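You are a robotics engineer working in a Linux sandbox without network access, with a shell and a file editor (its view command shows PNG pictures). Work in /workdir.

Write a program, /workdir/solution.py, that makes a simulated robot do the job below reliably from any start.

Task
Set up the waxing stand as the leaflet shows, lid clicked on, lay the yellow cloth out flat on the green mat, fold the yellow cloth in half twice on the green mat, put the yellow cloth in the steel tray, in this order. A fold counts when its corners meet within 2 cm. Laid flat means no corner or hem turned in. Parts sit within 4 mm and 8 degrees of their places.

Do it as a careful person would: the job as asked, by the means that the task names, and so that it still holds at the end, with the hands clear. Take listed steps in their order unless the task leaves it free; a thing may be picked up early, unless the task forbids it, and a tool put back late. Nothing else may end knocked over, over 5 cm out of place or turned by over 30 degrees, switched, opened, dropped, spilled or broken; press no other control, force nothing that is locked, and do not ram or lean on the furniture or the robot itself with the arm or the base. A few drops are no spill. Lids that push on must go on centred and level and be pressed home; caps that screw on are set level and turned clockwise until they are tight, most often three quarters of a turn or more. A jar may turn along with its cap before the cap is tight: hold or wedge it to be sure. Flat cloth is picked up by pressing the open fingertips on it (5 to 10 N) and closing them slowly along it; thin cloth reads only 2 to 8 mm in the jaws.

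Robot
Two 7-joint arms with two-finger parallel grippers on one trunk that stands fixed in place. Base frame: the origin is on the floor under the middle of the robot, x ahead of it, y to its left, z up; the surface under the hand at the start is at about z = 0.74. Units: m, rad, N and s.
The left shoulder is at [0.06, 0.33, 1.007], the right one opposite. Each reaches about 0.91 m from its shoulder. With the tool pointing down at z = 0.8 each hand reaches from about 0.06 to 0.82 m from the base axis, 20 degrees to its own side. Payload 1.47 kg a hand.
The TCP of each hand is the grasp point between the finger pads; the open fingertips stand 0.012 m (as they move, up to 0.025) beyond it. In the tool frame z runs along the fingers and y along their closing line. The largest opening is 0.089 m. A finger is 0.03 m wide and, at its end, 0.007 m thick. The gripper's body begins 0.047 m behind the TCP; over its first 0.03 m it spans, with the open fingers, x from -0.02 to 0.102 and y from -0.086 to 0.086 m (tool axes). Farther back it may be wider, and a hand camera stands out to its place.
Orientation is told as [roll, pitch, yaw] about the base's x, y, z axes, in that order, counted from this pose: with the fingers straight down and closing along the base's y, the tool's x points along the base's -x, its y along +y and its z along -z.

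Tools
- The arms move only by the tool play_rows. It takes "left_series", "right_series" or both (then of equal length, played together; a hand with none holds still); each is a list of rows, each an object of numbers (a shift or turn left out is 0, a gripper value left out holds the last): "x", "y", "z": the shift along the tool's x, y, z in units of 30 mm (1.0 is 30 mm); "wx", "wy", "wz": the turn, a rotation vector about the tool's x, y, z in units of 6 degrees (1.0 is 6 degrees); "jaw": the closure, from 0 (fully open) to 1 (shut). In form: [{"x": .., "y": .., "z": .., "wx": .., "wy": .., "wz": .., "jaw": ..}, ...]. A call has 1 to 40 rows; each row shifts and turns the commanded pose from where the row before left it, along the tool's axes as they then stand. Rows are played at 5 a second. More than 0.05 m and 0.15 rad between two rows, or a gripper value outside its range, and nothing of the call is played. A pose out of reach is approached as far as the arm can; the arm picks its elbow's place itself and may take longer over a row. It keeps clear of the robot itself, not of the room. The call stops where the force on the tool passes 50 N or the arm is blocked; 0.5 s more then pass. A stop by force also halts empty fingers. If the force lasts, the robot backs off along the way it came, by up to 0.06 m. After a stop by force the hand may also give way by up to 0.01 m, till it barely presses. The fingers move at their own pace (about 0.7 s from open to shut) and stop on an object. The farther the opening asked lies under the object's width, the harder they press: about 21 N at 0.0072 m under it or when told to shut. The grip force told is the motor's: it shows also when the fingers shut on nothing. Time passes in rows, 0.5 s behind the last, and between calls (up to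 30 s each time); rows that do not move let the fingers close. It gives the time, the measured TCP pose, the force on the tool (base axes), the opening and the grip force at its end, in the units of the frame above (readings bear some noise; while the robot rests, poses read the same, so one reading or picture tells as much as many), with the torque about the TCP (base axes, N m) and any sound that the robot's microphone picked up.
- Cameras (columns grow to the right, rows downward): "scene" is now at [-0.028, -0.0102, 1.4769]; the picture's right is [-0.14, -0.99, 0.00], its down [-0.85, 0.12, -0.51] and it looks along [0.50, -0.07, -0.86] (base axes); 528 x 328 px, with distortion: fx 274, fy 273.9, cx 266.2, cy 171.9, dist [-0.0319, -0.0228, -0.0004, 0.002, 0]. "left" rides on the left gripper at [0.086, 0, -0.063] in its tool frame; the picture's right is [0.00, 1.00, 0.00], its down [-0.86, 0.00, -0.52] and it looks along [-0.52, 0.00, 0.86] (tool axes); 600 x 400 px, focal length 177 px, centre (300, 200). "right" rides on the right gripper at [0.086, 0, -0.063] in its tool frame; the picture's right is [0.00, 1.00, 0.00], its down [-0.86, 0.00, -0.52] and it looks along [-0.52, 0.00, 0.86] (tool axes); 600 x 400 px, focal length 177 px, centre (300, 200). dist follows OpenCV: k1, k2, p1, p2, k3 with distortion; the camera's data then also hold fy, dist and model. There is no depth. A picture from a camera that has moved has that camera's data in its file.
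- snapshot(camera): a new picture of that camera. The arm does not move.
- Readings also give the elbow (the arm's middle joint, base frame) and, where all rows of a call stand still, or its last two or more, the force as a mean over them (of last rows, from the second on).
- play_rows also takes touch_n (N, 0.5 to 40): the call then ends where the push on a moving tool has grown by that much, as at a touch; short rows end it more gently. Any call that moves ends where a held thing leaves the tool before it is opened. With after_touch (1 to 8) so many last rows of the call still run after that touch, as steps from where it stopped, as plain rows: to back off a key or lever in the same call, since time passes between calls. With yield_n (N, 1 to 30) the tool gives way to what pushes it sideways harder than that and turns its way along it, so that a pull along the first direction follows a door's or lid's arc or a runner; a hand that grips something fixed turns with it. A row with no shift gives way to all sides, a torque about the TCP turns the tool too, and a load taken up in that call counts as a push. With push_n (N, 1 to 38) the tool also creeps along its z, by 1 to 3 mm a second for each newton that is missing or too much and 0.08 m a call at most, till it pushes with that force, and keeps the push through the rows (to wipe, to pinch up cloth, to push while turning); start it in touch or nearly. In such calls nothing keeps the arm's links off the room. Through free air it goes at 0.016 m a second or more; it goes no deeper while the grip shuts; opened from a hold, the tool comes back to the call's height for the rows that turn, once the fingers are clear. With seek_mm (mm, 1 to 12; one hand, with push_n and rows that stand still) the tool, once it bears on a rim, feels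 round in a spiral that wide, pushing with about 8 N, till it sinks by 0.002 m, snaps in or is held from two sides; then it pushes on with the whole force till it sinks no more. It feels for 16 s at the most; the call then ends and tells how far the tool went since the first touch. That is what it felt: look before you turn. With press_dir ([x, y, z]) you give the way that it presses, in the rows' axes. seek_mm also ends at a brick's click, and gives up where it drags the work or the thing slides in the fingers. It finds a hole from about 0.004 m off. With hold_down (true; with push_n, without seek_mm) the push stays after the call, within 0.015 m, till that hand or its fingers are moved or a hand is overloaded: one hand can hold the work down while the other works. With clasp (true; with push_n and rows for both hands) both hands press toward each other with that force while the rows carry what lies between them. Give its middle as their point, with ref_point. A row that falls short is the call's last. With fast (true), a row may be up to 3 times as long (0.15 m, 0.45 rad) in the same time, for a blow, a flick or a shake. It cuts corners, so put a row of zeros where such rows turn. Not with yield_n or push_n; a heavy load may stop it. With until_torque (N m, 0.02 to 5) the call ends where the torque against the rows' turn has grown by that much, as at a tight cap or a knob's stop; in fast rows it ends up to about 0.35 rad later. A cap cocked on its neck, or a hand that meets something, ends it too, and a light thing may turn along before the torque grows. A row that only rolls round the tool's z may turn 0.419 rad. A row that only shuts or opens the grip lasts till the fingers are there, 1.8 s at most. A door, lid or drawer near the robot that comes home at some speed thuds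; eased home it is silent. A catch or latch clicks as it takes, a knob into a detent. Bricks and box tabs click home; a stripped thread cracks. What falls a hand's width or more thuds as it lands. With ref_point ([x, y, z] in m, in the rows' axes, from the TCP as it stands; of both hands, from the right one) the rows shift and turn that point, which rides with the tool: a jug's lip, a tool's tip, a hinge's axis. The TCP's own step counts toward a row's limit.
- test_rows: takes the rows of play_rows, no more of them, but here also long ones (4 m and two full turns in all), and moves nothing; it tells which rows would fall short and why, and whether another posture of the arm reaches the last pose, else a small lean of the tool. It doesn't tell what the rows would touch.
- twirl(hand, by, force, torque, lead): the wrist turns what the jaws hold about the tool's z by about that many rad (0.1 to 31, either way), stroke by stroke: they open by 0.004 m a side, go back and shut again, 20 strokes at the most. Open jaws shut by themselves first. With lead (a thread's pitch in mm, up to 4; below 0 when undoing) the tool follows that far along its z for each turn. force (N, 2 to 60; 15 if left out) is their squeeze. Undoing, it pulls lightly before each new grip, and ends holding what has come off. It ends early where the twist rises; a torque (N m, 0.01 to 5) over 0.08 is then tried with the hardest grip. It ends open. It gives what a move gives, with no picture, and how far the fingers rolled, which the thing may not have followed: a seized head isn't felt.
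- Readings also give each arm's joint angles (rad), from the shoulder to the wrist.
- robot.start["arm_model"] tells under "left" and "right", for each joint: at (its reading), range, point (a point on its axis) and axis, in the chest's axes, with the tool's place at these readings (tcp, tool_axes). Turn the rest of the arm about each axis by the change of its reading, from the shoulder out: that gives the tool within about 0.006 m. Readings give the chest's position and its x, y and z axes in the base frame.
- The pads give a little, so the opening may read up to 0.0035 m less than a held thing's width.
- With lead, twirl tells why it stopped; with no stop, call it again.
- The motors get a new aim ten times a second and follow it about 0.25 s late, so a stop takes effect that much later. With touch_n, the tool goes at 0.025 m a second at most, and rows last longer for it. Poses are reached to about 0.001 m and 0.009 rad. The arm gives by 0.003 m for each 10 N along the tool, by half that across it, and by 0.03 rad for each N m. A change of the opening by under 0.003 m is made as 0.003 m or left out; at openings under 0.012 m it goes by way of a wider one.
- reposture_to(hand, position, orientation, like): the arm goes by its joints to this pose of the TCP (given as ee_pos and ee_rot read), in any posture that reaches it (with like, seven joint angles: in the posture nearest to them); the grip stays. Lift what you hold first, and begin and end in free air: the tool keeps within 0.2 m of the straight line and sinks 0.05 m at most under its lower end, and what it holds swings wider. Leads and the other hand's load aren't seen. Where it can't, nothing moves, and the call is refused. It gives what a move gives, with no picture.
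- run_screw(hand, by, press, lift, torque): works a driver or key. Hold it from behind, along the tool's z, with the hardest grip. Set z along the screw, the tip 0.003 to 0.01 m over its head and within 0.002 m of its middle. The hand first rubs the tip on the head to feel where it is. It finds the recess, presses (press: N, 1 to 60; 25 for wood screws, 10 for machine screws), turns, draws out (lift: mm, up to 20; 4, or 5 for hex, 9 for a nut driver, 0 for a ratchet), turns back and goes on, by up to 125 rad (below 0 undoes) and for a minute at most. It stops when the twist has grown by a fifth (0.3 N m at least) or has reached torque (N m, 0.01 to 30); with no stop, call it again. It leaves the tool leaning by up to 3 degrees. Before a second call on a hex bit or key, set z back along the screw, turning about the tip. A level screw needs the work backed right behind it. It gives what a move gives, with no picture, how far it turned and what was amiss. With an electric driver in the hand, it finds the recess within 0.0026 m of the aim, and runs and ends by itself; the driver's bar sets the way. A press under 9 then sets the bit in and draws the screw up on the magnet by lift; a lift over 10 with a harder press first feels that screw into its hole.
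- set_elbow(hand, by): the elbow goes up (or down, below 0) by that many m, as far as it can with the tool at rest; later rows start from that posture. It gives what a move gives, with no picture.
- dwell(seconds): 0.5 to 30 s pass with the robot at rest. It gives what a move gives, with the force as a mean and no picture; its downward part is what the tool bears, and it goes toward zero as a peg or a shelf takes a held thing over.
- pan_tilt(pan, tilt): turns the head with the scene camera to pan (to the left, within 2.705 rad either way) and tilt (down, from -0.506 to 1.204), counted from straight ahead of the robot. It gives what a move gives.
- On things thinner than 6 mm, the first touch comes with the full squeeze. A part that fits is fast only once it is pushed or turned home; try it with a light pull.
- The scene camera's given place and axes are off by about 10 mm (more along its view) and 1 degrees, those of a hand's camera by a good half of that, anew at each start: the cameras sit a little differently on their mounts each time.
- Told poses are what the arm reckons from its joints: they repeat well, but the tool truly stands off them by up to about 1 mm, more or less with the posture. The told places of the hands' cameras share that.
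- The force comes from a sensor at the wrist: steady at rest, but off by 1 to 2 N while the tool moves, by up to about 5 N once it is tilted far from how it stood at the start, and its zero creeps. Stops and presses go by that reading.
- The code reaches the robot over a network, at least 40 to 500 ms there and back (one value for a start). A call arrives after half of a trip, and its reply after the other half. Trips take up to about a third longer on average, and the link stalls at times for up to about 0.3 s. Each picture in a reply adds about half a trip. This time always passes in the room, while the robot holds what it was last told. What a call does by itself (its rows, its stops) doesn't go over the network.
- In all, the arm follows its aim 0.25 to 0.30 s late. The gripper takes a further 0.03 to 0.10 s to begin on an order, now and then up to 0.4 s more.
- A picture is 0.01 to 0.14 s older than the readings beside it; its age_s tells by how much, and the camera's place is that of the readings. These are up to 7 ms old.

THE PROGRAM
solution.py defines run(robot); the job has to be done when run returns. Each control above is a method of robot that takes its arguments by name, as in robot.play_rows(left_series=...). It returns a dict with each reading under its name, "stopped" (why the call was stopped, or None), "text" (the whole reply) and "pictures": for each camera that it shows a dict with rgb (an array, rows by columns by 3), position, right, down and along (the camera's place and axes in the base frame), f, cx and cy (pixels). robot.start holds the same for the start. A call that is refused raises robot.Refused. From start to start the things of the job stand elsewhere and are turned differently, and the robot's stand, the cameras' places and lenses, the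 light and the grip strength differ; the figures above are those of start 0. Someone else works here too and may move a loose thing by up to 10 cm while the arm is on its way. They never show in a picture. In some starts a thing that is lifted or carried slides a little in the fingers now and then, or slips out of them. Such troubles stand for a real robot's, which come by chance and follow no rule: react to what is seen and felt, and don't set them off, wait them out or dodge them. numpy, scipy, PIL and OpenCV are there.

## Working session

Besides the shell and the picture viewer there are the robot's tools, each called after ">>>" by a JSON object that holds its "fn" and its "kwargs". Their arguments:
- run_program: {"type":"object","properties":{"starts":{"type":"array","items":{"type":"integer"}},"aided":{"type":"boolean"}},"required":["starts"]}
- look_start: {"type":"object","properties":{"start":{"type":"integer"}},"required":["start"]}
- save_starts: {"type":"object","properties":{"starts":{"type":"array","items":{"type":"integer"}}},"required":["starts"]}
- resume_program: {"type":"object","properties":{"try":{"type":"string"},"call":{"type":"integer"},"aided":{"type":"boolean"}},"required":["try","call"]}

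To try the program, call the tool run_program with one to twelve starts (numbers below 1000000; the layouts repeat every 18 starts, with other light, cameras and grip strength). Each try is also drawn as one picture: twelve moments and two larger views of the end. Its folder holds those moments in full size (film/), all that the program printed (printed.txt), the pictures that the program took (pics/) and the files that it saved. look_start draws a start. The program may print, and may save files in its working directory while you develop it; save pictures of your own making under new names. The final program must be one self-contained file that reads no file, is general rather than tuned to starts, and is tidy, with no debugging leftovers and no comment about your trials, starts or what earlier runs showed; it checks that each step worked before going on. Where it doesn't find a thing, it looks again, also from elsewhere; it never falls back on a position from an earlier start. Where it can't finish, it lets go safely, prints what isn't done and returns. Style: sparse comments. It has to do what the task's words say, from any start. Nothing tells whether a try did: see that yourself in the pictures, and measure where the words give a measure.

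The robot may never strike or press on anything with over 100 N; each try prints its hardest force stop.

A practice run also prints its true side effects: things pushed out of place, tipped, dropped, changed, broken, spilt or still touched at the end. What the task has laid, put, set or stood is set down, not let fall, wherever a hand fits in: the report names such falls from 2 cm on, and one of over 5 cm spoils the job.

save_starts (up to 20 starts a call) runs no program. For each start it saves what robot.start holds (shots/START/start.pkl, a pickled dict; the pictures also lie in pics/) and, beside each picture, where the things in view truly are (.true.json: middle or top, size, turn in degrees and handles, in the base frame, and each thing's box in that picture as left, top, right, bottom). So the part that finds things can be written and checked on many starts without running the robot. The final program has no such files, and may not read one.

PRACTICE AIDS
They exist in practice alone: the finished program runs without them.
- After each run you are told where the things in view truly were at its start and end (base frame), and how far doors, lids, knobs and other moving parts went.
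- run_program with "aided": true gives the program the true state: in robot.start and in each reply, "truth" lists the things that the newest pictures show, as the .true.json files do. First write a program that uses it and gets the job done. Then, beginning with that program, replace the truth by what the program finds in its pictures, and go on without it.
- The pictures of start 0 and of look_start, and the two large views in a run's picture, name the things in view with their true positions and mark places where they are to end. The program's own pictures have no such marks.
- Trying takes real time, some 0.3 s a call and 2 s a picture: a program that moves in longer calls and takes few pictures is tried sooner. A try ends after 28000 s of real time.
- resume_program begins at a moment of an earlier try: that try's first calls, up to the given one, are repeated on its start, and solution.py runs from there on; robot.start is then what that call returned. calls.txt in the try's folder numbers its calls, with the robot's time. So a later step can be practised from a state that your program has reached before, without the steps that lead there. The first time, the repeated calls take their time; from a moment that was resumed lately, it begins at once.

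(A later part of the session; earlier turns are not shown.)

```bash
cd /workdir && cat dev/motion.py dev/log.py
```

```text
import copy

import numpy as np
import cv2
from scipy import ndimage
from scipy.optimize import least_squares
from scipy.spatial.transform import Rotation

HANDS = ('left', 'right')
SIDE = {'left': 1, 'right': -1}
SHOULDER = {h: np.array([0.06, 0.33 * s, 1.007]) for h, s in SIDE.items()}
FINGERS_DOWN = np.diag([-1.0, 1.0, -1.0])
OPENING = 0.089
ARM_SPAN = 0.63
UP = np.array([0.0, 0.0, 1.0])


class Trouble(Exception):
    """The job can't go on."""


class Mishap(Trouble):
    """A step went wrong, but may be tried again."""


def rotvec(v):
    return Rotation.from_rotvec(v).as_matrix()


def heading(a):
    return np.array([np.cos(a), np.sin(a)])


def bearing(v):
    return float(np.arctan2(v[1], v[0]))


def wrap(a, period=2 * np.pi):
    return (a + period / 2) % period - period / 2


def unit(v):
    return np.asarray(v, float) / max(np.linalg.norm(v), 1e-9)


def at(xy, z):
    return np.array([xy[0], xy[1], z], float)


def jaw_for(width):
    return float(np.clip(1 - width / OPENING, 0, 1))


def fingertip(width):
    """How far the fingertips stand beyond the TCP."""
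    return 0.012 + 0.013 * np.sqrt(max(0.0, 1 - (width / OPENING) ** 2))


def hand_boxes(width):
    """The gripper as boxes in the tool frame, each by two opposite corners; the first six are in its camera's view."""
    pad, tip = width / 2, fingertip(width)
    half = np.array([[(-0.015, pad, tip - 0.04), (0.015, pad + 0.008, tip)],
                     [(-0.016, pad, tip - 0.065), (0.016, pad + 0.021, tip - 0.038)],
                     [(-0.02, pad * 0.8, -0.06), (0.02, 0.052 + 0.4 * width, tip - 0.056)]])
    rest = [[(-0.04, -0.056, -0.3), (0.04, 0.056, -0.045)], [(0.03, -0.025, -0.1), (0.115, 0.025, -0.052)],
            [(-0.06, -0.03, -0.12), (0, 0.03, -0.075)]]
    return np.sort(np.concatenate([half, half * [1, -1, 1], rest]), axis=1)


def box_corners(box):
    return np.array(np.meshgrid(*box.T)).reshape(3, -1).T


def hand_points(pose, width):
    """Points along the edges of the gripper's boxes."""
    points = []
    for box in hand_boxes(width):
        corners = box_corners(box)
        for i, j in zip(*np.nonzero(np.triu((corners[:, None] != corners).sum(-1) == 1))):
            points += list(np.linspace(corners[i], corners[j], 2 + int(np.linalg.norm(corners[i] - corners[j]) / 0.03)))
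    return np.unique(points, axis=0) @ pose.R.T + pose.p


def clearance(pose, width, points):
    """The least distance of the gripper from a cloud of points."""
    local = ((points - pose.p) @ pose.R)[:, None]
    boxes = hand_boxes(width)
    outside = np.maximum(boxes[:, 0] - local, local - boxes[:, 1])
    return float(np.min(np.linalg.norm(np.maximum(outside, 0), axis=-1) + np.minimum(outside.max(-1), 0)))


class Pose:
    """Place of the TCP, yaw (not wrapped) and lean: the way the fingers point off the plumb line, in rad."""

    def __init__(self, p, yaw, lean=(0.0, 0.0)):
        self.p, self.yaw, self.lean = np.array(p, float), float(yaw), np.array(lean, float)

    @property
    def R(self):
        return rotvec([self.lean[1], -self.lean[0], 0]) @ rotvec([0, 0, self.yaw]) @ FINGERS_DOWN

    @staticmethod
    def of(p, R, near):
        z = R[:, 2]
        lean = unit(z[:2]) * np.arccos(np.clip(-z[2], -1, 1))
        flat = rotvec([-lean[1], lean[0], 0]) @ R @ FINGERS_DOWN
        return Pose(p, near + wrap(bearing(flat[:2, 0]) - near), lean)

    def shifted(self, d):
        return Pose(self.p + d, self.yaw, self.lean)

    def raised(self, z):
        return Pose(at(self.p, z), self.yaw, self.lean)

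    def toward(self, other, t):
        return Pose(self.p + t * (other.p - self.p), self.yaw + t * (other.yaw - self.yaw),
                    self.lean + t * (other.lean - self.lean))


def azimuth(hand, p):
    return bearing(np.asarray(p)[:2] - SHOULDER[hand][:2])


def stretch(hand, pose):
    """Distance from shoulder to wrist that the pose takes."""
    z = pose.R[:, 2]
    a = pose.p - 0.247 * z - SHOULDER[hand]
    along = a @ z
    return float(np.hypot(along, np.linalg.norm(a - along * z) - 0.076))


def wrist_room(hand, p, yaw):
    """How far the last joint stays from its ends, in rad."""
    return np.pi - 0.09 - abs(SIDE[hand] * (yaw - azimuth(hand, p)) - np.pi)


def reaching(hand, p, yaw, way=None, most=0.9):
    """The pose at p that leans no more than the reach needs."""
    way = heading(azimuth(hand, p)) if way is None else way
    for lean in np.arange(0, most + 0.01, 0.02):
        pose = Pose(p, yaw, lean * way)
        if stretch(hand, pose) <= ARM_SPAN:
            break
    return pose


class Body:
    """Moves the arms and keeps the newest readings."""

    def __init__(self, robot):
        self.robot = robot
        self.state = dict(robot.start)
        self.aim = {h: self.pose(h) for h in HANDS}
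        self.snaps = 0

    def call(self, name, **args):
        try:
            reply = getattr(self.robot, name)(**args)
        except self.robot.Refused as refusal:
            raise Mishap(f'{name} was refused: {refusal}') from refusal
        self.state.update({k: v for k, v in reply.items() if k != 'pictures'})
        self.snaps += any(line.startswith('heard') and ('snap' in line or 'click' in line)
                          for line in reply['text'].splitlines())
        return reply

    def pose(self, hand):
        p = np.array(self.state[hand + '_ee_pos'])
        R = Rotation.from_euler('xyz', self.state[hand + '_ee_rot']).as_matrix() @ FINGERS_DOWN
        near = azimuth(hand, p) + SIDE[hand] * (self.state[hand + '_joint angles'][6] + np.pi)
        return Pose.of(p, R, near)

    def width(self, hand):
        return self.state[hand + '_gripper_width']

    def force(self, hand):
        return np.array(self.state[hand + '_force'])

    @staticmethod
    def rows_through(poses):
        rows = []
        for a, b in zip(poses, poses[1:]):
            shift = a.R.T @ (b.p - a.p) / 0.03
            turn = Rotation.from_matrix(a.R.T @ b.R).as_rotvec() / np.radians(6)
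            rows.append(dict(zip(('x', 'y', 'z', 'wx', 'wy', 'wz'), map(float, (*shift, *turn)))))
        return rows

    def steps(self, routes, step):
        tracks = {h: [self.aim[h]] for h in routes}
        for leg in zip(*routes.values()):
            legs = {h: (tracks[h][-1], b) for h, b in zip(routes, leg)}
            n = max(max(np.linalg.norm(b.p - a.p) / step,
                        np.hypot(b.yaw - a.yaw, np.linalg.norm(b.lean - a.lean)) / 0.135)
                    for a, b in legs.values())
            n = max(1, int(np.ceil(n - 1e-6)))
            for h, (a, b) in legs.items():
                tracks[h] += [a.toward(b, (i + 1) / n) for i in range(n)]
        return tracks

    def follow(self, routes, step=0.045, jaw=None, rest=0, **options):
        """Takes the hands through their lists of poses; tells whether they got to the end."""
        tracks = self.steps(routes, step)
        for track in tracks.values():
            track += [track[-1]] * rest
        count = len(next(iter(tracks.values()))) - 1
        for i in range(0, count, 40):
            series = {}
            for h, track in tracks.items():
                rows = series[h + '_series'] = self.rows_through(track[i:i + 41])
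                closure = jaw.get(h) if isinstance(jaw, dict) else jaw
                if closure is not None:
                    rows[0]['jaw'] = float(closure)
            reply = self.call('play_rows', **series, **options)
            arrived = not reply['stopped']
            for h, track in tracks.items():
                goal, now = track[min(i + 40, count)], self.pose(h)
                near = np.linalg.norm(now.p - goal.p) < 0.004 and np.linalg.norm(now.R - goal.R) < 0.06
                self.aim[h] = goal if near and not reply['stopped'] else now
                arrived = arrived and near
            if not arrived:
                return False
        return True

    def go(self, hand, *poses, **options):
        return self.follow({hand: poses}, **options)

    def grip(self, hands, closures, **options):
        rows = [{'jaw': float(c)} for c in closures]
        reply = self.call('play_rows', **{h + '_series': rows for h in hands}, **options)
        if 'push_n' in options:
            self.aim.update({h: self.pose(h) for h in hands})
        return reply


LOG = open('log.txt', 'w')
np.set_printoptions(precision=4, suppress=True, linewidth=200)
BODY = []
def log(*a):
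    print('%6.1f' % (BODY[0].state['clock'] if BODY else 0), '#%d' % COUNT[0], *[str(x).replace('np.float64', '').replace('array', '').replace('\n ', '') if not isinstance(x, str) else x for x in a], file=LOG, flush=True)
COUNT = [0]
ELB = {}
def elbow_off(b, h):
    return float(SIDE[h] * (np.array(b.state[h + '_elbow'])[:2] - SHOULDER[h][:2]) @ heading(azimuth(h, b.state[h + '_ee_pos']) + np.pi / 2))
_init, _call = Body.__init__, Body.call
def init(s, robot):
    _init(s, robot); BODY.append(s)
def call(s, name, **k):
    COUNT[0] += 1
    before = {h: (np.round(s.state[h + '_joint angles'], 2), s.pose(h).p) for h in HANDS}
    o = _call(s, name, **k)
    for h in HANDS:
        e = elbow_off(s, h)
        if abs(e) > 0.09 and abs(e - ELB.get(h, 0)) > 0.03: log('   elbow', h, round(e, 2), name)
        if abs(e - ELB.get(h, 0)) > 0.03: ELB[h] = e
    extra = [l for l in o['text'].split('\n') if l and not any(l.startswith(w) for w in ('clock', 'left_', 'right_', 'chest', 'head', 'left joints', 'right joints', 'pictures', 'taken'))]
    extra = [e for e in extra if 'changed by as much' not in e and 'stops so far' not in e and not (name == 'set_elbow' and 'out of reach' in e)]
    if extra: log('   >>', name, [e[:200] for e in extra])
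    if any('passed its limit' in e for e in extra):
        for h in HANDS: log('      was', h, before[h], 'now', np.round(s.state[h + '_joint angles'], 2), s.pose(h).p, s.pose(h).lean, s.force(h))
    return o
Body.__init__, Body.call = init, call
def true(name):
    return [t for t in BODY[0].state.get('truth', []) if name in t['name']]
def truth(stand, part, tag):
    b = BODY[0]
    if 'truth' not in b.state: return
    if tag != 'set': b.call('snapshot', camera='left')
    key = {'pot': 'wax pot', 'billet': 'sample billet'}.get(part.name, part.name.split()[-1])
    T = true(key)
    if T:
        p = b.pose('left').p
        t = min(T, key=lambda t: np.linalg.norm(t['centre'] - p))
        s = stand.seat(part.seat)
        log('   TRUE', tag, part.name, 'rel tcp', ((t['centre'] - p) * 1000).round(1), 'rel seat', ((t['centre'][:2] - s[:2]) * 1000).round(1), 'z', t['foot_top_z'], 'tilt', t['tilt'], 'yaw', round(np.degrees(wrap(np.radians(t['yaw']) - s[2], np.pi))))
import pickle
def own():
    c = true('yellow cloth')
    return np.array(c[0]['own_corners']) if c else None
def cloth_truth(tag=''):
    c = true('yellow cloth')
    if c:
        o = own()
        log('   TRUE', tag, c[0]['own_corners'], 'open', c[0]['lies_open'], 'top', c[0]['top_z'], 'd01 12 23 30 02 13', [round(1000 * np.linalg.norm(o[i] - o[j])) for i, j in ((0, 1), (1, 2), (2, 3), (3, 0), (0, 2), (1, 3))])
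SHOWN = [0]
def show(seen, *points):
    im = np.repeat(seen.mask[..., None].astype(np.uint8) * 120, 3, 2)
    def px(p): return tuple(int(v) for v in np.rint((np.asarray(p)[:2] - seen.plan.xy[0, 0]) / seen.plan.cell)[::-1])
    for p in points: cv2.circle(im, px(p), 4, (0, 255, 0), 1)
    if own() is not None:
        for p in own(): cv2.circle(im, px(p), 3, (0, 0, 255), -1)
    SHOWN[0] += 1
    cv2.imwrite('sil_%02d.png' % SHOWN[0], im[::-1, ::-1])
def checkpoint(site, tag):
    pickle.dump({k: v for k, v in vars(site).items() if k != 'body'}, open('site.pkl', 'wb'))
    log('CHECKPOINT', tag)
def resume(robot, run):
    b = Body(robot); site = Site(b)
    vars(site).update(pickle.load(open(f'/workdir/runs/{run}/site.pkl', 'rb')))
    return b, site, Cloth(site)
def refresh(cam='scene'):
    BODY[0].call('snapshot', camera=cam)
def guarded(f):
    def run(robot):
        try: f(robot)
        except Exception:
            import traceback; log('CRASH', traceback.format_exc()[-700:])
    return run
def variant():
    n = int(open('/workdir/dev/variant').read()); open('/workdir/dev/variant', 'w').write(str(n + 1)); log('VARIANT', n); return n
def stage(tag):
    c = true('yellow cloth')
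    if c:
        o = own(); D = lambda i, j, n=3: round(1000 * np.linalg.norm((o[i] - o[j])[:n]))
        P = [(0, 1), (1, 2), (2, 3), (3, 0), (0, 2), (1, 3)]
        log('STAGE', tag, 'open', c[0]['lies_open'], [D(*p) for p in P], 'xy', [D(*p, 2) for p in P] if c[0]['lies_open'] < 0.6 else '', 'z', ((o[:, 2] - 0.744) * 1000).round().astype(int).tolist(), 'top', round(1000 * (c[0]['top_z'] - 0.744)))
def verbose(*hands):
    inner = Body.call
    def call(s, name, **k):
        o = inner(s, name, **k)
        if name != 'snapshot':
            for h in hands:
                p = s.pose(h); log('    ', name[:4], 'push' if 'push_n' in k else '', h[0], p.p, round(p.yaw, 2), p.lean.round(2), 'q', np.round(s.state[h + '_joint angles'], 2), 'F', s.force(h), 'st', round(stretch(h, p), 3))
        return o
    Body.call = call
START = [0]
def calibrated(robot):
    import glob, json, os
    START[0] = int(os.getcwd().split('start')[1])
    for d in sorted(glob.glob('/workdir/runs/09[05-9]_start*') + glob.glob('/workdir/runs/1[0-9][0-9]_start*')):
        f = d + '/pics/000_left.json'
        if os.path.exists(f) and os.path.exists(d + '/site.pkl') and np.allclose(json.load(open(f))['position'], robot.start['pictures']['left']['position'], atol=2e-4):
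            b, site, c = resume(robot, d.split('/')[-1]); checkpoint(site, 'cached ' + d[-12:])
            b.follow({h: [b.aim[h].raised(max(1.03, b.aim[h].p[2]))] for h in HANDS}, jaw=1); site.park(*HANDS)
            return b, site, c
    b = Body(robot); site = Site(b)
    site.find_mat()
    views = site.study_mat('left'); site.note_leaflet(views); site.park('left')
    site.study_mat('right'); site.park('right'); checkpoint(site, 'calibrated')
    return b, site, Cloth(site)
LIMIT = [1e9]
WIDTH2 = [0.035]
```

```bash
cd /workdir && cat dev/vision.py dev/site.py
```

```text
TABLE = 0.74
MAT_TOP = 0.743
MAT_SIDE = 0.39


def turned(points, yaw):
    points = np.asarray(points, float)
    R = rotvec([0, 0, yaw])
    return points @ R.T if points.shape[-1] == 3 else points @ R[:2, :2].T


def placed(points, place):
    """Points of a model that stands at place: x, y and yaw."""
    points = turned(points, place[2])
    points[..., :2] += place[:2]
    return points


def level(xy, z):
    xy = np.asarray(xy, float)
    return np.concatenate([xy, np.full(xy.shape[:-1] + (1,), z)], -1)


def rectangle(length, width):
    return np.array([[1, -1], [1, 1], [-1, 1], [-1, -1]]) * [length / 2, width / 2]


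def circle(radius, n=24):
    return radius * heading(np.arange(n) * 2 * np.pi / n).T


def along_outline(corners, spacing, margin=0.0):
    """Points on the sides of a polygon, and the way of the side at each."""
    points, ways = [], []
    for a, b in zip(corners, np.roll(corners, -1, 0)):
        length = np.linalg.norm(b - a)
        n = max(1, int((length - 2 * margin) / spacing))
        for s in margin + (np.arange(n) + 0.5) / n * (length - 2 * margin):
            points.append(a + s * unit(b - a))
            ways.append(unit(b - a))
    return np.array(points), np.array(ways)


def sample(image, px):
    return ndimage.map_coordinates(image, [px[..., 1], px[..., 0]], order=1, mode='nearest')


class View:
    """A picture with its camera; mount is the camera's turn and shift from where it is told to be."""

    def __init__(self, picture, mount=np.zeros(6)):
        self.rgb = np.asarray(picture['rgb'], np.float32)
        self.told = np.array(picture['position']), np.array([picture[k] for k in ('right', 'down', 'along')])
        self.focal = np.array([picture['f'], picture.get('fy', picture['f'])])
        self.centre = np.array([picture['cx'], picture['cy']]) - 0.5
        self.dist = np.array(picture.get('dist', np.zeros(5)), float)
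        self.clear = np.ones(self.rgb.shape[:2], np.uint8)
        self.set_mount(mount)

    def set_mount(self, mount):
        position, axes = self.told
        self.position, self.axes = position + mount[3:] @ axes, rotvec(mount[:3]) @ axes

    def distort(self, u):
        k1, k2, p1, p2, k3 = self.dist
        x, y = u[..., 0], u[..., 1]
        r = np.minimum(x * x + y * y, 2.0)
        scale = 1 + r * (k1 + r * (k2 + r * k3))
        return np.stack([x * scale + 2 * p1 * x * y + p2 * (r + 2 * x * x),
                         y * scale + 2 * p2 * x * y + p1 * (r + 2 * y * y)], -1)

    def project(self, points):
        c = (np.asarray(points) - self.position) @ self.axes.T
        return self.distort(c[..., :2] / np.maximum(c[..., 2:], 1e-3)) * self.focal + self.centre

    def rays(self, px):
        seen = (np.asarray(px, float) - self.centre) / self.focal
        u = seen.copy()
        for _ in range(8 if self.dist.any() else 0):
            u += seen - self.distort(u)
        return level(u, 1.0) @ self.axes

    def on_level(self, px, z):
        rays = self.rays(px)
        return self.position[:2] + rays[..., :2] * (z - self.position[2]) / np.minimum(rays[..., 2:], -1e-3)

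    def shows(self, px):
        rows, columns = self.clear.shape
        i = np.rint(np.clip(px, -1, 1e4)).astype(int)
        inside = (i[..., 0] > 0) & (i[..., 0] < columns - 1) & (i[..., 1] > 0) & (i[..., 1] < rows - 1)
        return inside & (self.clear[np.clip(i[..., 1], 0, rows - 1), np.clip(i[..., 0], 0, columns - 1)] > 0)

    def hide(self, points, margin=3):
        points = points[(points - self.position) @ self.axes[2] > 0.01]
        if len(points):
            hull = cv2.convexHull(np.rint(self.project(points)).astype(np.int32))
            cv2.fillConvexPoly(self.clear, hull, 0)
            cv2.polylines(self.clear, [hull], True, 0, 2 * margin)

    def edges(self, image, points, ways, reach, least=2.5):
        """Where the image falls most steeply across each piece of an outline that runs anticlockwise from above."""
        px = self.project(points)
        way = self.project(points + 0.001 * ways) - px
        normal = way[:, ::-1] * [-1, 1] / np.linalg.norm(way, axis=1, keepdims=True)
        offsets = np.arange(-reach - 1, reach + 1.1, 0.5)
        lines = px[:, None] + offsets[:, None] * normal[:, None]
        fall = -ndimage.gaussian_filter1d(sample(image, lines), 1.6, axis=1, order=1, mode='nearest') * 2
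        best = np.clip(fall.argmax(1), 1, len(offsets) - 2)
        a, b, c = (fall[np.arange(len(px)), best + k] for k in (-1, 0, 1))
        shift = offsets[best] + 0.25 * np.clip((a - c) / np.minimum(a - 2 * b + c, -1e-9), -2, 2)
        found = px + shift[:, None] * normal
        good = (b > least) & (np.abs(shift) < reach) & self.shows(found + 3 * normal) & self.shows(found - 3 * normal)
        return good, found, normal

    def tone(self, name, linear=False):
        """How much each pixel has of a colour. On the log scale shade matters little; the linear keeps edges true."""
        r, g, b = np.moveaxis(self.rgb if linear else np.log(self.rgb + 12), -1, 0)
        return {'bright': lambda: r,
                'dark': lambda: -g,
                'pale': lambda: b,
                'green': lambda: g - r,
                'warm': lambda: r - b,
                'blue': lambda: b - r,
                'red': lambda: r - g - np.abs(g - b),
                'yellow': lambda: np.minimum(r, g) - b,
                'orange': lambda: np.minimum(r - b, 2.5 * (g - b))}[name]()


class Plan:
    """A grid over a part of the table, on which pictures are laid out as seen from straight above."""

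    def __init__(self, low, high, cell):
        self.cell = cell
        self.xy = np.stack(np.meshgrid(*(np.arange(a, b, cell) for a, b in zip(low, high)), indexing='ij'), -1)

    def of(self, view, image, z):
        px = view.project(level(self.xy, z)).astype(np.float32)
        laid = cv2.remap(image, px[..., 0], px[..., 1], cv2.INTER_LINEAR)
        return np.where(view.shows(px), laid, np.nan)


class Shape:
    """The outline of a thing's top, and the colour in which it stands out."""

    def __init__(self, outline, z, tone, least, solid_from=None, cell=0.002, sides=range(4), yaws=None, rim=False):
        self.outline, self.z, self.tone, self.least, self.cell, self.sides = outline, z, tone, least, cell, sides
        self.edge = 'dark' if rim else tone
        self.cues = [(tone, (1, 0, -1))] + [('dark', (0.5, -1, 0.5))] * rim
        self.radius = np.linalg.norm(outline, axis=1).max()
        self.round = len(outline) > 4
        self.yaws = [0.0] if self.round else np.arange(*(yaws or (0, np.pi)), 2 * cell / self.radius)
        self.levels = [z] if solid_from is None else [solid_from, (solid_from + z) / 2, z]
        self.points, self.ways = along_outline(level(outline, z), min(0.005, self.radius / 20), 0 if self.round else 0.002)
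        self.outward = self.ways[:, 1::-1] * [1, -1]
        self.side = np.rint(np.arctan2(self.outward[:, 1], self.outward[:, 0]) / (np.pi / 2)).astype(int) % 4

    def lifted(self, rise):
        shape = copy.copy(self)
        shape.z, shape.points, shape.levels = self.z + rise, self.points + rise * UP, [z + rise for z in self.levels]
        return shape

    def near(self, views, place, within):
        """The outline's place if it is found close to the given one."""
        starts = self.search(views, place[:2] - within - self.cell, place[:2] + within + self.cell)
        for start, least in [(start, 0.55) for start in starts] + [(place, 0.8)]:
            found, share = self.fit(views, start)
            if share > least:
                return found
        return None

    def laid_out(self, views, plan, tone):
        laid = np.array([np.min([plan.of(v, v.tone(tone), z) for z in self.levels], 0) for v in views])
        seen = np.isfinite(laid).sum(0)
        nearest = ndimage.distance_transform_edt(seen == 0, return_distances=False, return_indices=True)
        image = np.nansum(laid, 0) / np.maximum(seen, 1)
        return cv2.GaussianBlur((image[tuple(nearest)] if seen.any() else image).astype(np.float32), (0, 0), 0.7)

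    def search(self, views, low, high, count=1, barred=None):
        """The best places of the outline, judged mainly by the contrast at its weakest side."""
        cell, half = self.cell, int(self.radius / self.cell) + 4
        plan = Plan(np.subtract(low, half * cell), np.add(high, half * cell), cell)
        cues = [(self.laid_out(views, plan, tone), weights) for tone, weights in self.cues]
        best, turn = np.full(plan.xy.shape[:2], -9.0), np.zeros(plan.xy.shape[:2])
        for yaw in self.yaws:
            scores = np.zeros((len(self.sides),) + best.shape)
            for score, side in zip(scores, self.sides):
                for image, weights in cues:
                    kernel = np.zeros((2 * half + 1,) * 2, np.float32)
                    for offset, weight in zip((-1.8, 0, 1.8), weights):
                        points = (self.points[:, :2] + offset * cell * self.outward)[self.side == side]
                        cells = np.rint(turned(points, yaw) / cell).astype(int) + half
                        np.add.at(kernel, tuple(cells.T), weight / len(points))
                    score += cv2.filter2D(image, -1, kernel)
            score = 0.8 * scores.min(0) + 0.2 * scores.mean(0)
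            turn[score > best] = yaw
            best = np.maximum(best, score)
        best[np.any((plan.xy < low) | (plan.xy > high), -1)] = -9
        if barred:
            best[barred(plan.xy)] = -9
        found = []
        while len(found) < count and best.max() > self.least:
            i = np.unravel_index(best.argmax(), best.shape)
            found.append(np.r_[plan.xy[i], turn[i]])
            self.last = best[i]
            best[np.linalg.norm(plan.xy - plan.xy[i], axis=-1) < 0.035] = -9
        return found

    def sightings(self, view, place, reach, all_sides=False):
        """Edge points for the sides that face away from the camera: only they are true outlines."""
        points = placed(self.points, place)
        good, found, normal = view.edges(view.tone(self.edge, linear=True), points, turned(self.ways, place[2]), reach)
        away = np.sum(turned(self.outward, place[2]) * (view.position - points)[:, :2], 1) < 0.004
        away = (away | all_sides) & view.shows(view.project(points))
        good &= away
        return self.points[good], found[good], normal[good], away.sum()

    @staticmethod
    def misfit(views, sightings, place):
        return np.concatenate([np.sum((v.project(placed(points, place)) - found) * normal, 1)
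                               for v, (points, found, normal, _) in zip(views, sightings)])

    def fit(self, views, place, reaches=(7, 3, 2)):
        """Refines a place on the edges in the pictures; gives it and the share of the outline that bears it out."""
        for reach in reaches:
            seen, start = [self.sightings(v, place, reach) for v in views], np.array(place, float)
            result = least_squares(lambda p: np.r_[self.misfit(views, seen, p), (p - start) * [50, 50, 2]], start,
                                   loss='cauchy', f_scale=reach / 4, x_scale=[0.002, 0.002, 0.03])
            place = result.x
        shown = max(sum(s[3] for s in seen), 0.25 * len(self.points))
        return place, np.sum(np.abs(result.fun[:-3]) < 1.5) / shown


MAT = Shape(rectangle(MAT_SIDE, MAT_SIDE), MAT_TOP, 'green', 0.15, cell=0.007, yaws=(-0.8, 0.8))
PLATE = Shape(rectangle(0.25, 0.1), 0.748, 'bright', 0.3, cell=0.004)
LEAFLET = Shape(rectangle(0.03, 0.42), 0.745, 'bright', 0.4, cell=0.005, sides=(1, 2, 3), yaws=(-0.7, 0.7))
TRAY = Shape(rectangle(0.218, 0.218), 0.765, 'pale', 0.11, cell=0.003, yaws=(-np.pi / 4, np.pi / 4))
TRAY.cues = [('pale', (-0.5, 1, -0.5))]
CAMERA = np.array([0.086, 0, -0.063])
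PARK = {h: Pose([0.34, 0.42 * s, 1.06], 2.6 * s) for h, s in SIDE.items()}
PARK_JOINTS = [-0.3, -0.3, 0.0, 2.3, 0.0, 1.1, -0.85]


def prism(outline, place, low, high):
    points = along_outline(outline, 0.008)[0]
    heights = np.linspace(low, high, int((high - low) / 0.012) + 2)
    return placed(np.concatenate([level(points, z) for z in heights]), place)


def strain(hand, pose):
    """What a pose costs the arm; infinite out of reach."""
    span = stretch(hand, pose)
    if not 0.135 < span < ARM_SPAN or wrist_room(hand, pose.p, pose.yaw) < 0.12:
        return np.inf
    return 40 * max(0, 0.19 - span) + 20 * max(0, span - 0.6) + 2.5 * np.linalg.norm(pose.lean)


def own_yaw(hand, p, yaw):
    """The same yaw, counted as the hand's last joint can take it."""
    middle = azimuth(hand, p) + SIDE[hand] * np.pi
    return middle + wrap(yaw - middle)


def drawn_in(hand, pose):
    while stretch(hand, pose) > ARM_SPAN:
        pose = pose.shifted(at(-0.005 * heading(azimuth(hand, pose.p)), 0))
    return pose


class Site:
    """What is known of the table, and moves that keep clear of it."""

    def __init__(self, body):
        self.body = body
        self.mounts = {}
        self.obstacles = {}
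        self.mat = self.leaflet = None

    def cloud(self, but=()):
        return np.concatenate([[[0, 0, 0]]] + [c for name, c in self.obstacles.items() if name not in but])

    def room(self, pose, width, cloud):
        corners = np.concatenate([box_corners(box) for box in hand_boxes(width)[[1, 2, 4, 5, 6, 7, 8]]])
        near = cloud[np.linalg.norm(cloud - pose.p + 0.1 * pose.R[:, 2], axis=1) < 0.25]
        above = np.min(corners @ pose.R[2]) + pose.p[2] - TABLE
        return min(above, clearance(pose, width, near)) if len(near) else above

    def other_hand(self, hand):
        other = HANDS[hand == 'left']
        pose = self.body.aim[other]
        wrist = pose.p - 0.27 * pose.R[:, 2]
        arm = np.linspace(wrist, self.body.state[other + '_elbow'], 8)[:, None] + 0.06 * np.r_[np.eye(3), -np.eye(3)]
        return np.r_[hand_points(pose, self.body.width(other)), arm.reshape(-1, 3)]

    def route(self, hand, goal, floor, width, but=()):
        """The lowest clear way up, across and down."""
        here, cloud = self.body.aim[hand], np.r_[self.cloud(but), self.other_hand(hand)]
        options = []
        for rise in np.arange(0, 0.2, 0.03):
            a, b = (drawn_in(hand, p.raised(max(p.p[2], floor + rise))) for p in (here, goal))
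            for share in (0.5, 0.0, 1.0):
                middle = a.toward(b, share)
                middle = drawn_in(hand, Pose((a.p + b.p) / 2, middle.yaw, middle.lean))
                poses = [p.toward(q, t) for p, q in ((a, middle), (middle, b)) for t in np.linspace(0, 1, 7)]
                room = min(self.room(p, width, cloud) for p in poses)
                sound = all(stretch(hand, p) > 0.135 and wrist_room(hand, p.p, p.yaw) > 0 for p in poses)
                options.append((min(room, 0.02) - (not sound), -len(options), [a, middle, b, goal]))
                if options[-1][0] >= 0.02:
                    return options[-1][2]
        return max(options)[2]

    def tuck(self, hand):
        elbow = np.array(self.body.state[hand + '_elbow'])[:2] - SHOULDER[hand][:2]
        if abs(elbow @ heading(azimuth(hand, self.body.aim[hand].p) + np.pi / 2)) > 0.07:
            self.body.call('set_elbow', hand=hand, by=0.2)

    def unwind(self, hand):
        """Takes an empty arm whose wrist has flipped over back to its usual posture."""
        body, pose = self.body, PARK[hand]
        if body.state[hand + '_joint angles'][5] < 0:
            log('STAGE unwind', hand, np.round(body.state[hand + '_joint angles'], 2))
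            body.go(hand, drawn_in(hand, body.aim[hand].raised(pose.p[2])))
            body.call('reposture_to', hand=hand, position=pose.p.tolist(), like=PARK_JOINTS,
                      orientation=[0.0, 0.0, pose.yaw])
            body.aim[hand] = body.pose(hand)

    def travel(self, hand, goal, floor=0.86, jaw=None, but=(), **options):
        body = self.body
        width = body.width(hand) if jaw is None else max(body.width(hand), OPENING * (1 - jaw))
        self.tuck(hand)
        arrived = body.go(hand, *self.route(hand, goal, floor, width, but), jaw=jaw, rest=2, **options)
        self.tuck(hand)
        return arrived

    def park(self, *hands):
        for hand in hands:
            self.travel(hand, PARK[hand], floor=0.95)

    def look(self, camera):
        view = View(self.body.call('snapshot', camera=camera)['pictures'][camera], self.mounts.get(camera, np.zeros(6)))
        if camera in HANDS:
            pose = self.body.pose(camera)
            for box in [*hand_boxes(self.body.width(camera))[:6], np.array([(-0.03, -0.056, -0.056), (0.032, 0.056, -0.045)])]:
                view.hide(box_corners(box) @ pose.R.T + pose.p)
        return view

    def viewpoint(self, hand, point, yaw=None, lean=None, behind=0.0):
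        """A pose that brings the hand's camera to the point or as near to it as may be."""
        cloud, way = np.r_[self.cloud(), self.other_hand(hand)], heading(azimuth(hand, point))
        wish = self.body.aim[hand].yaw if yaw is None else own_yaw(hand, point, yaw)
        options = []
        for turn in np.arange(-3, 3.1, 0.25):
            for tilt in [0 * way, 0.2 * way, 0.4 * way] if lean is None else [lean]:
                for back in (0, 0.02, 0.05, 0.1, 0.15, 0.2, 0.3, -0.05, -0.1):
                    pose = Pose(point, wish + turn, tilt)
                    pose = pose.shifted(at(-back * way, 0) - pose.R @ (CAMERA - [behind, 0, 0]))
                    cost = strain(hand, pose) + 25 * abs(back) + abs(turn) * (0.3 if yaw is None else 4)
                    options.append((cost, len(options), pose))
        for cost, _, pose in sorted(options):
            if np.isfinite(cost) and self.room(pose, OPENING, cloud) > 0.02:
                return pose
        raise Mishap('found no place to look from')

    def look_from(self, hand, point, yaw=None, lean=None, jaw=None, behind=0.0):
        self.unwind(hand)
        self.travel(hand, self.viewpoint(hand, point, yaw, lean, behind), jaw=jaw)
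        return self.look(hand)

    def find_mat(self):
        self.body.follow({h: [self.body.aim[h].raised(max(1.03, self.body.aim[h].p[2]))] for h in HANDS}, jaw=1)
        self.park(*HANDS)
        for head in (None, (0, 1.0), (0.4, 0.9), (-0.4, 0.9), (0, 0.7)):
            if head:
                self.body.call('pan_tilt', pan=head[0], tilt=head[1])
            view = self.look('scene')
            for place in MAT.search([view], (0.25, -0.5), (0.85, 0.5)):
                self.mat, share = MAT.fit([view], place)
                if share > 0.4:
                    return
        raise Trouble('the green mat is not to be seen')

    def calibrate(self, camera, views):
        """Finds how a camera really sits, from the mat's edges in its pictures."""
        x = np.r_[np.zeros(6), self.mat]
        doubt = np.r_[[0.02] * 3, [0.01] * 3, [0.02, 0.02, 0.05] if camera in HANDS else [1e-5] * 3]

        def misfit(y, seen):
            for view in views:
                view.set_mount(y[:6])
            return np.r_[MAT.misfit(views, seen, y[6:]), (y - np.r_[np.zeros(6), self.mat]) / doubt]

        for reach in (25, 8, 3, 2):
            seen = [MAT.sightings(view, x[6:], reach, all_sides=True) for view in views]
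            x = least_squares(misfit, x, loss='cauchy', f_scale=reach / 6, x_scale=doubt, args=(seen,)).x
            off = misfit(x, seen)[:-9]
        if np.sum(np.abs(off) < 1) < 100 * len(views):
            return False
        self.mounts[camera], self.mat = x[:6], x[6:]
        return True

    def study_mat(self, hand):
        side, views = SIDE[hand], []
        for attempt in range(2):
            for ahead, aside, height, yaw, lean in ((0.05, 0.2, 0.28, 3.1, 0), (0.05, -0.05, 0.2, 3.1, 0),
                                                    (-0.1, -0.1, 0.25, 1.6, 0), (0.0, -0.05, 0.25, 1.6, 0.4),
                                                    (-0.1, 0.1, 0.3, 0.3, 0)):
                point = at(self.mat[:2] + [ahead, side * aside], TABLE + height + 0.03 * attempt)
                views.append(self.look_from(hand, point, side * yaw, np.array([0, -side * lean]), jaw=1))
            if self.calibrate(hand, views):
                return views
        raise Trouble(f'the {hand} camera does not show the mat clearly')

    def note_leaflet(self, views):
        for place in LEAFLET.search(views, self.mat[:2] + [0.1, -0.3], self.mat[:2] + [0.45, 0.7]):
            across, up = np.meshgrid(np.linspace(-0.22, 0.22, 23), np.linspace(0, 1, 18))
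            sheet = np.stack([0.193 * up - 0.018, across, TABLE + 0.268 * up], -1).reshape(-1, 3)
            self.leaflet, self.obstacles['leaflet'] = place, placed(sheet, place)

    def behind_leaflet(self, xy):
        if self.leaflet is None:
            return np.zeros(xy.shape[:-1], bool)
        ahead, aside = np.moveaxis(turned(xy - self.leaflet[:2], -self.leaflet[2]), -1, 0)
        return (ahead > -0.02) & (np.abs(aside) < 0.21 + 0.2 * ahead)
```

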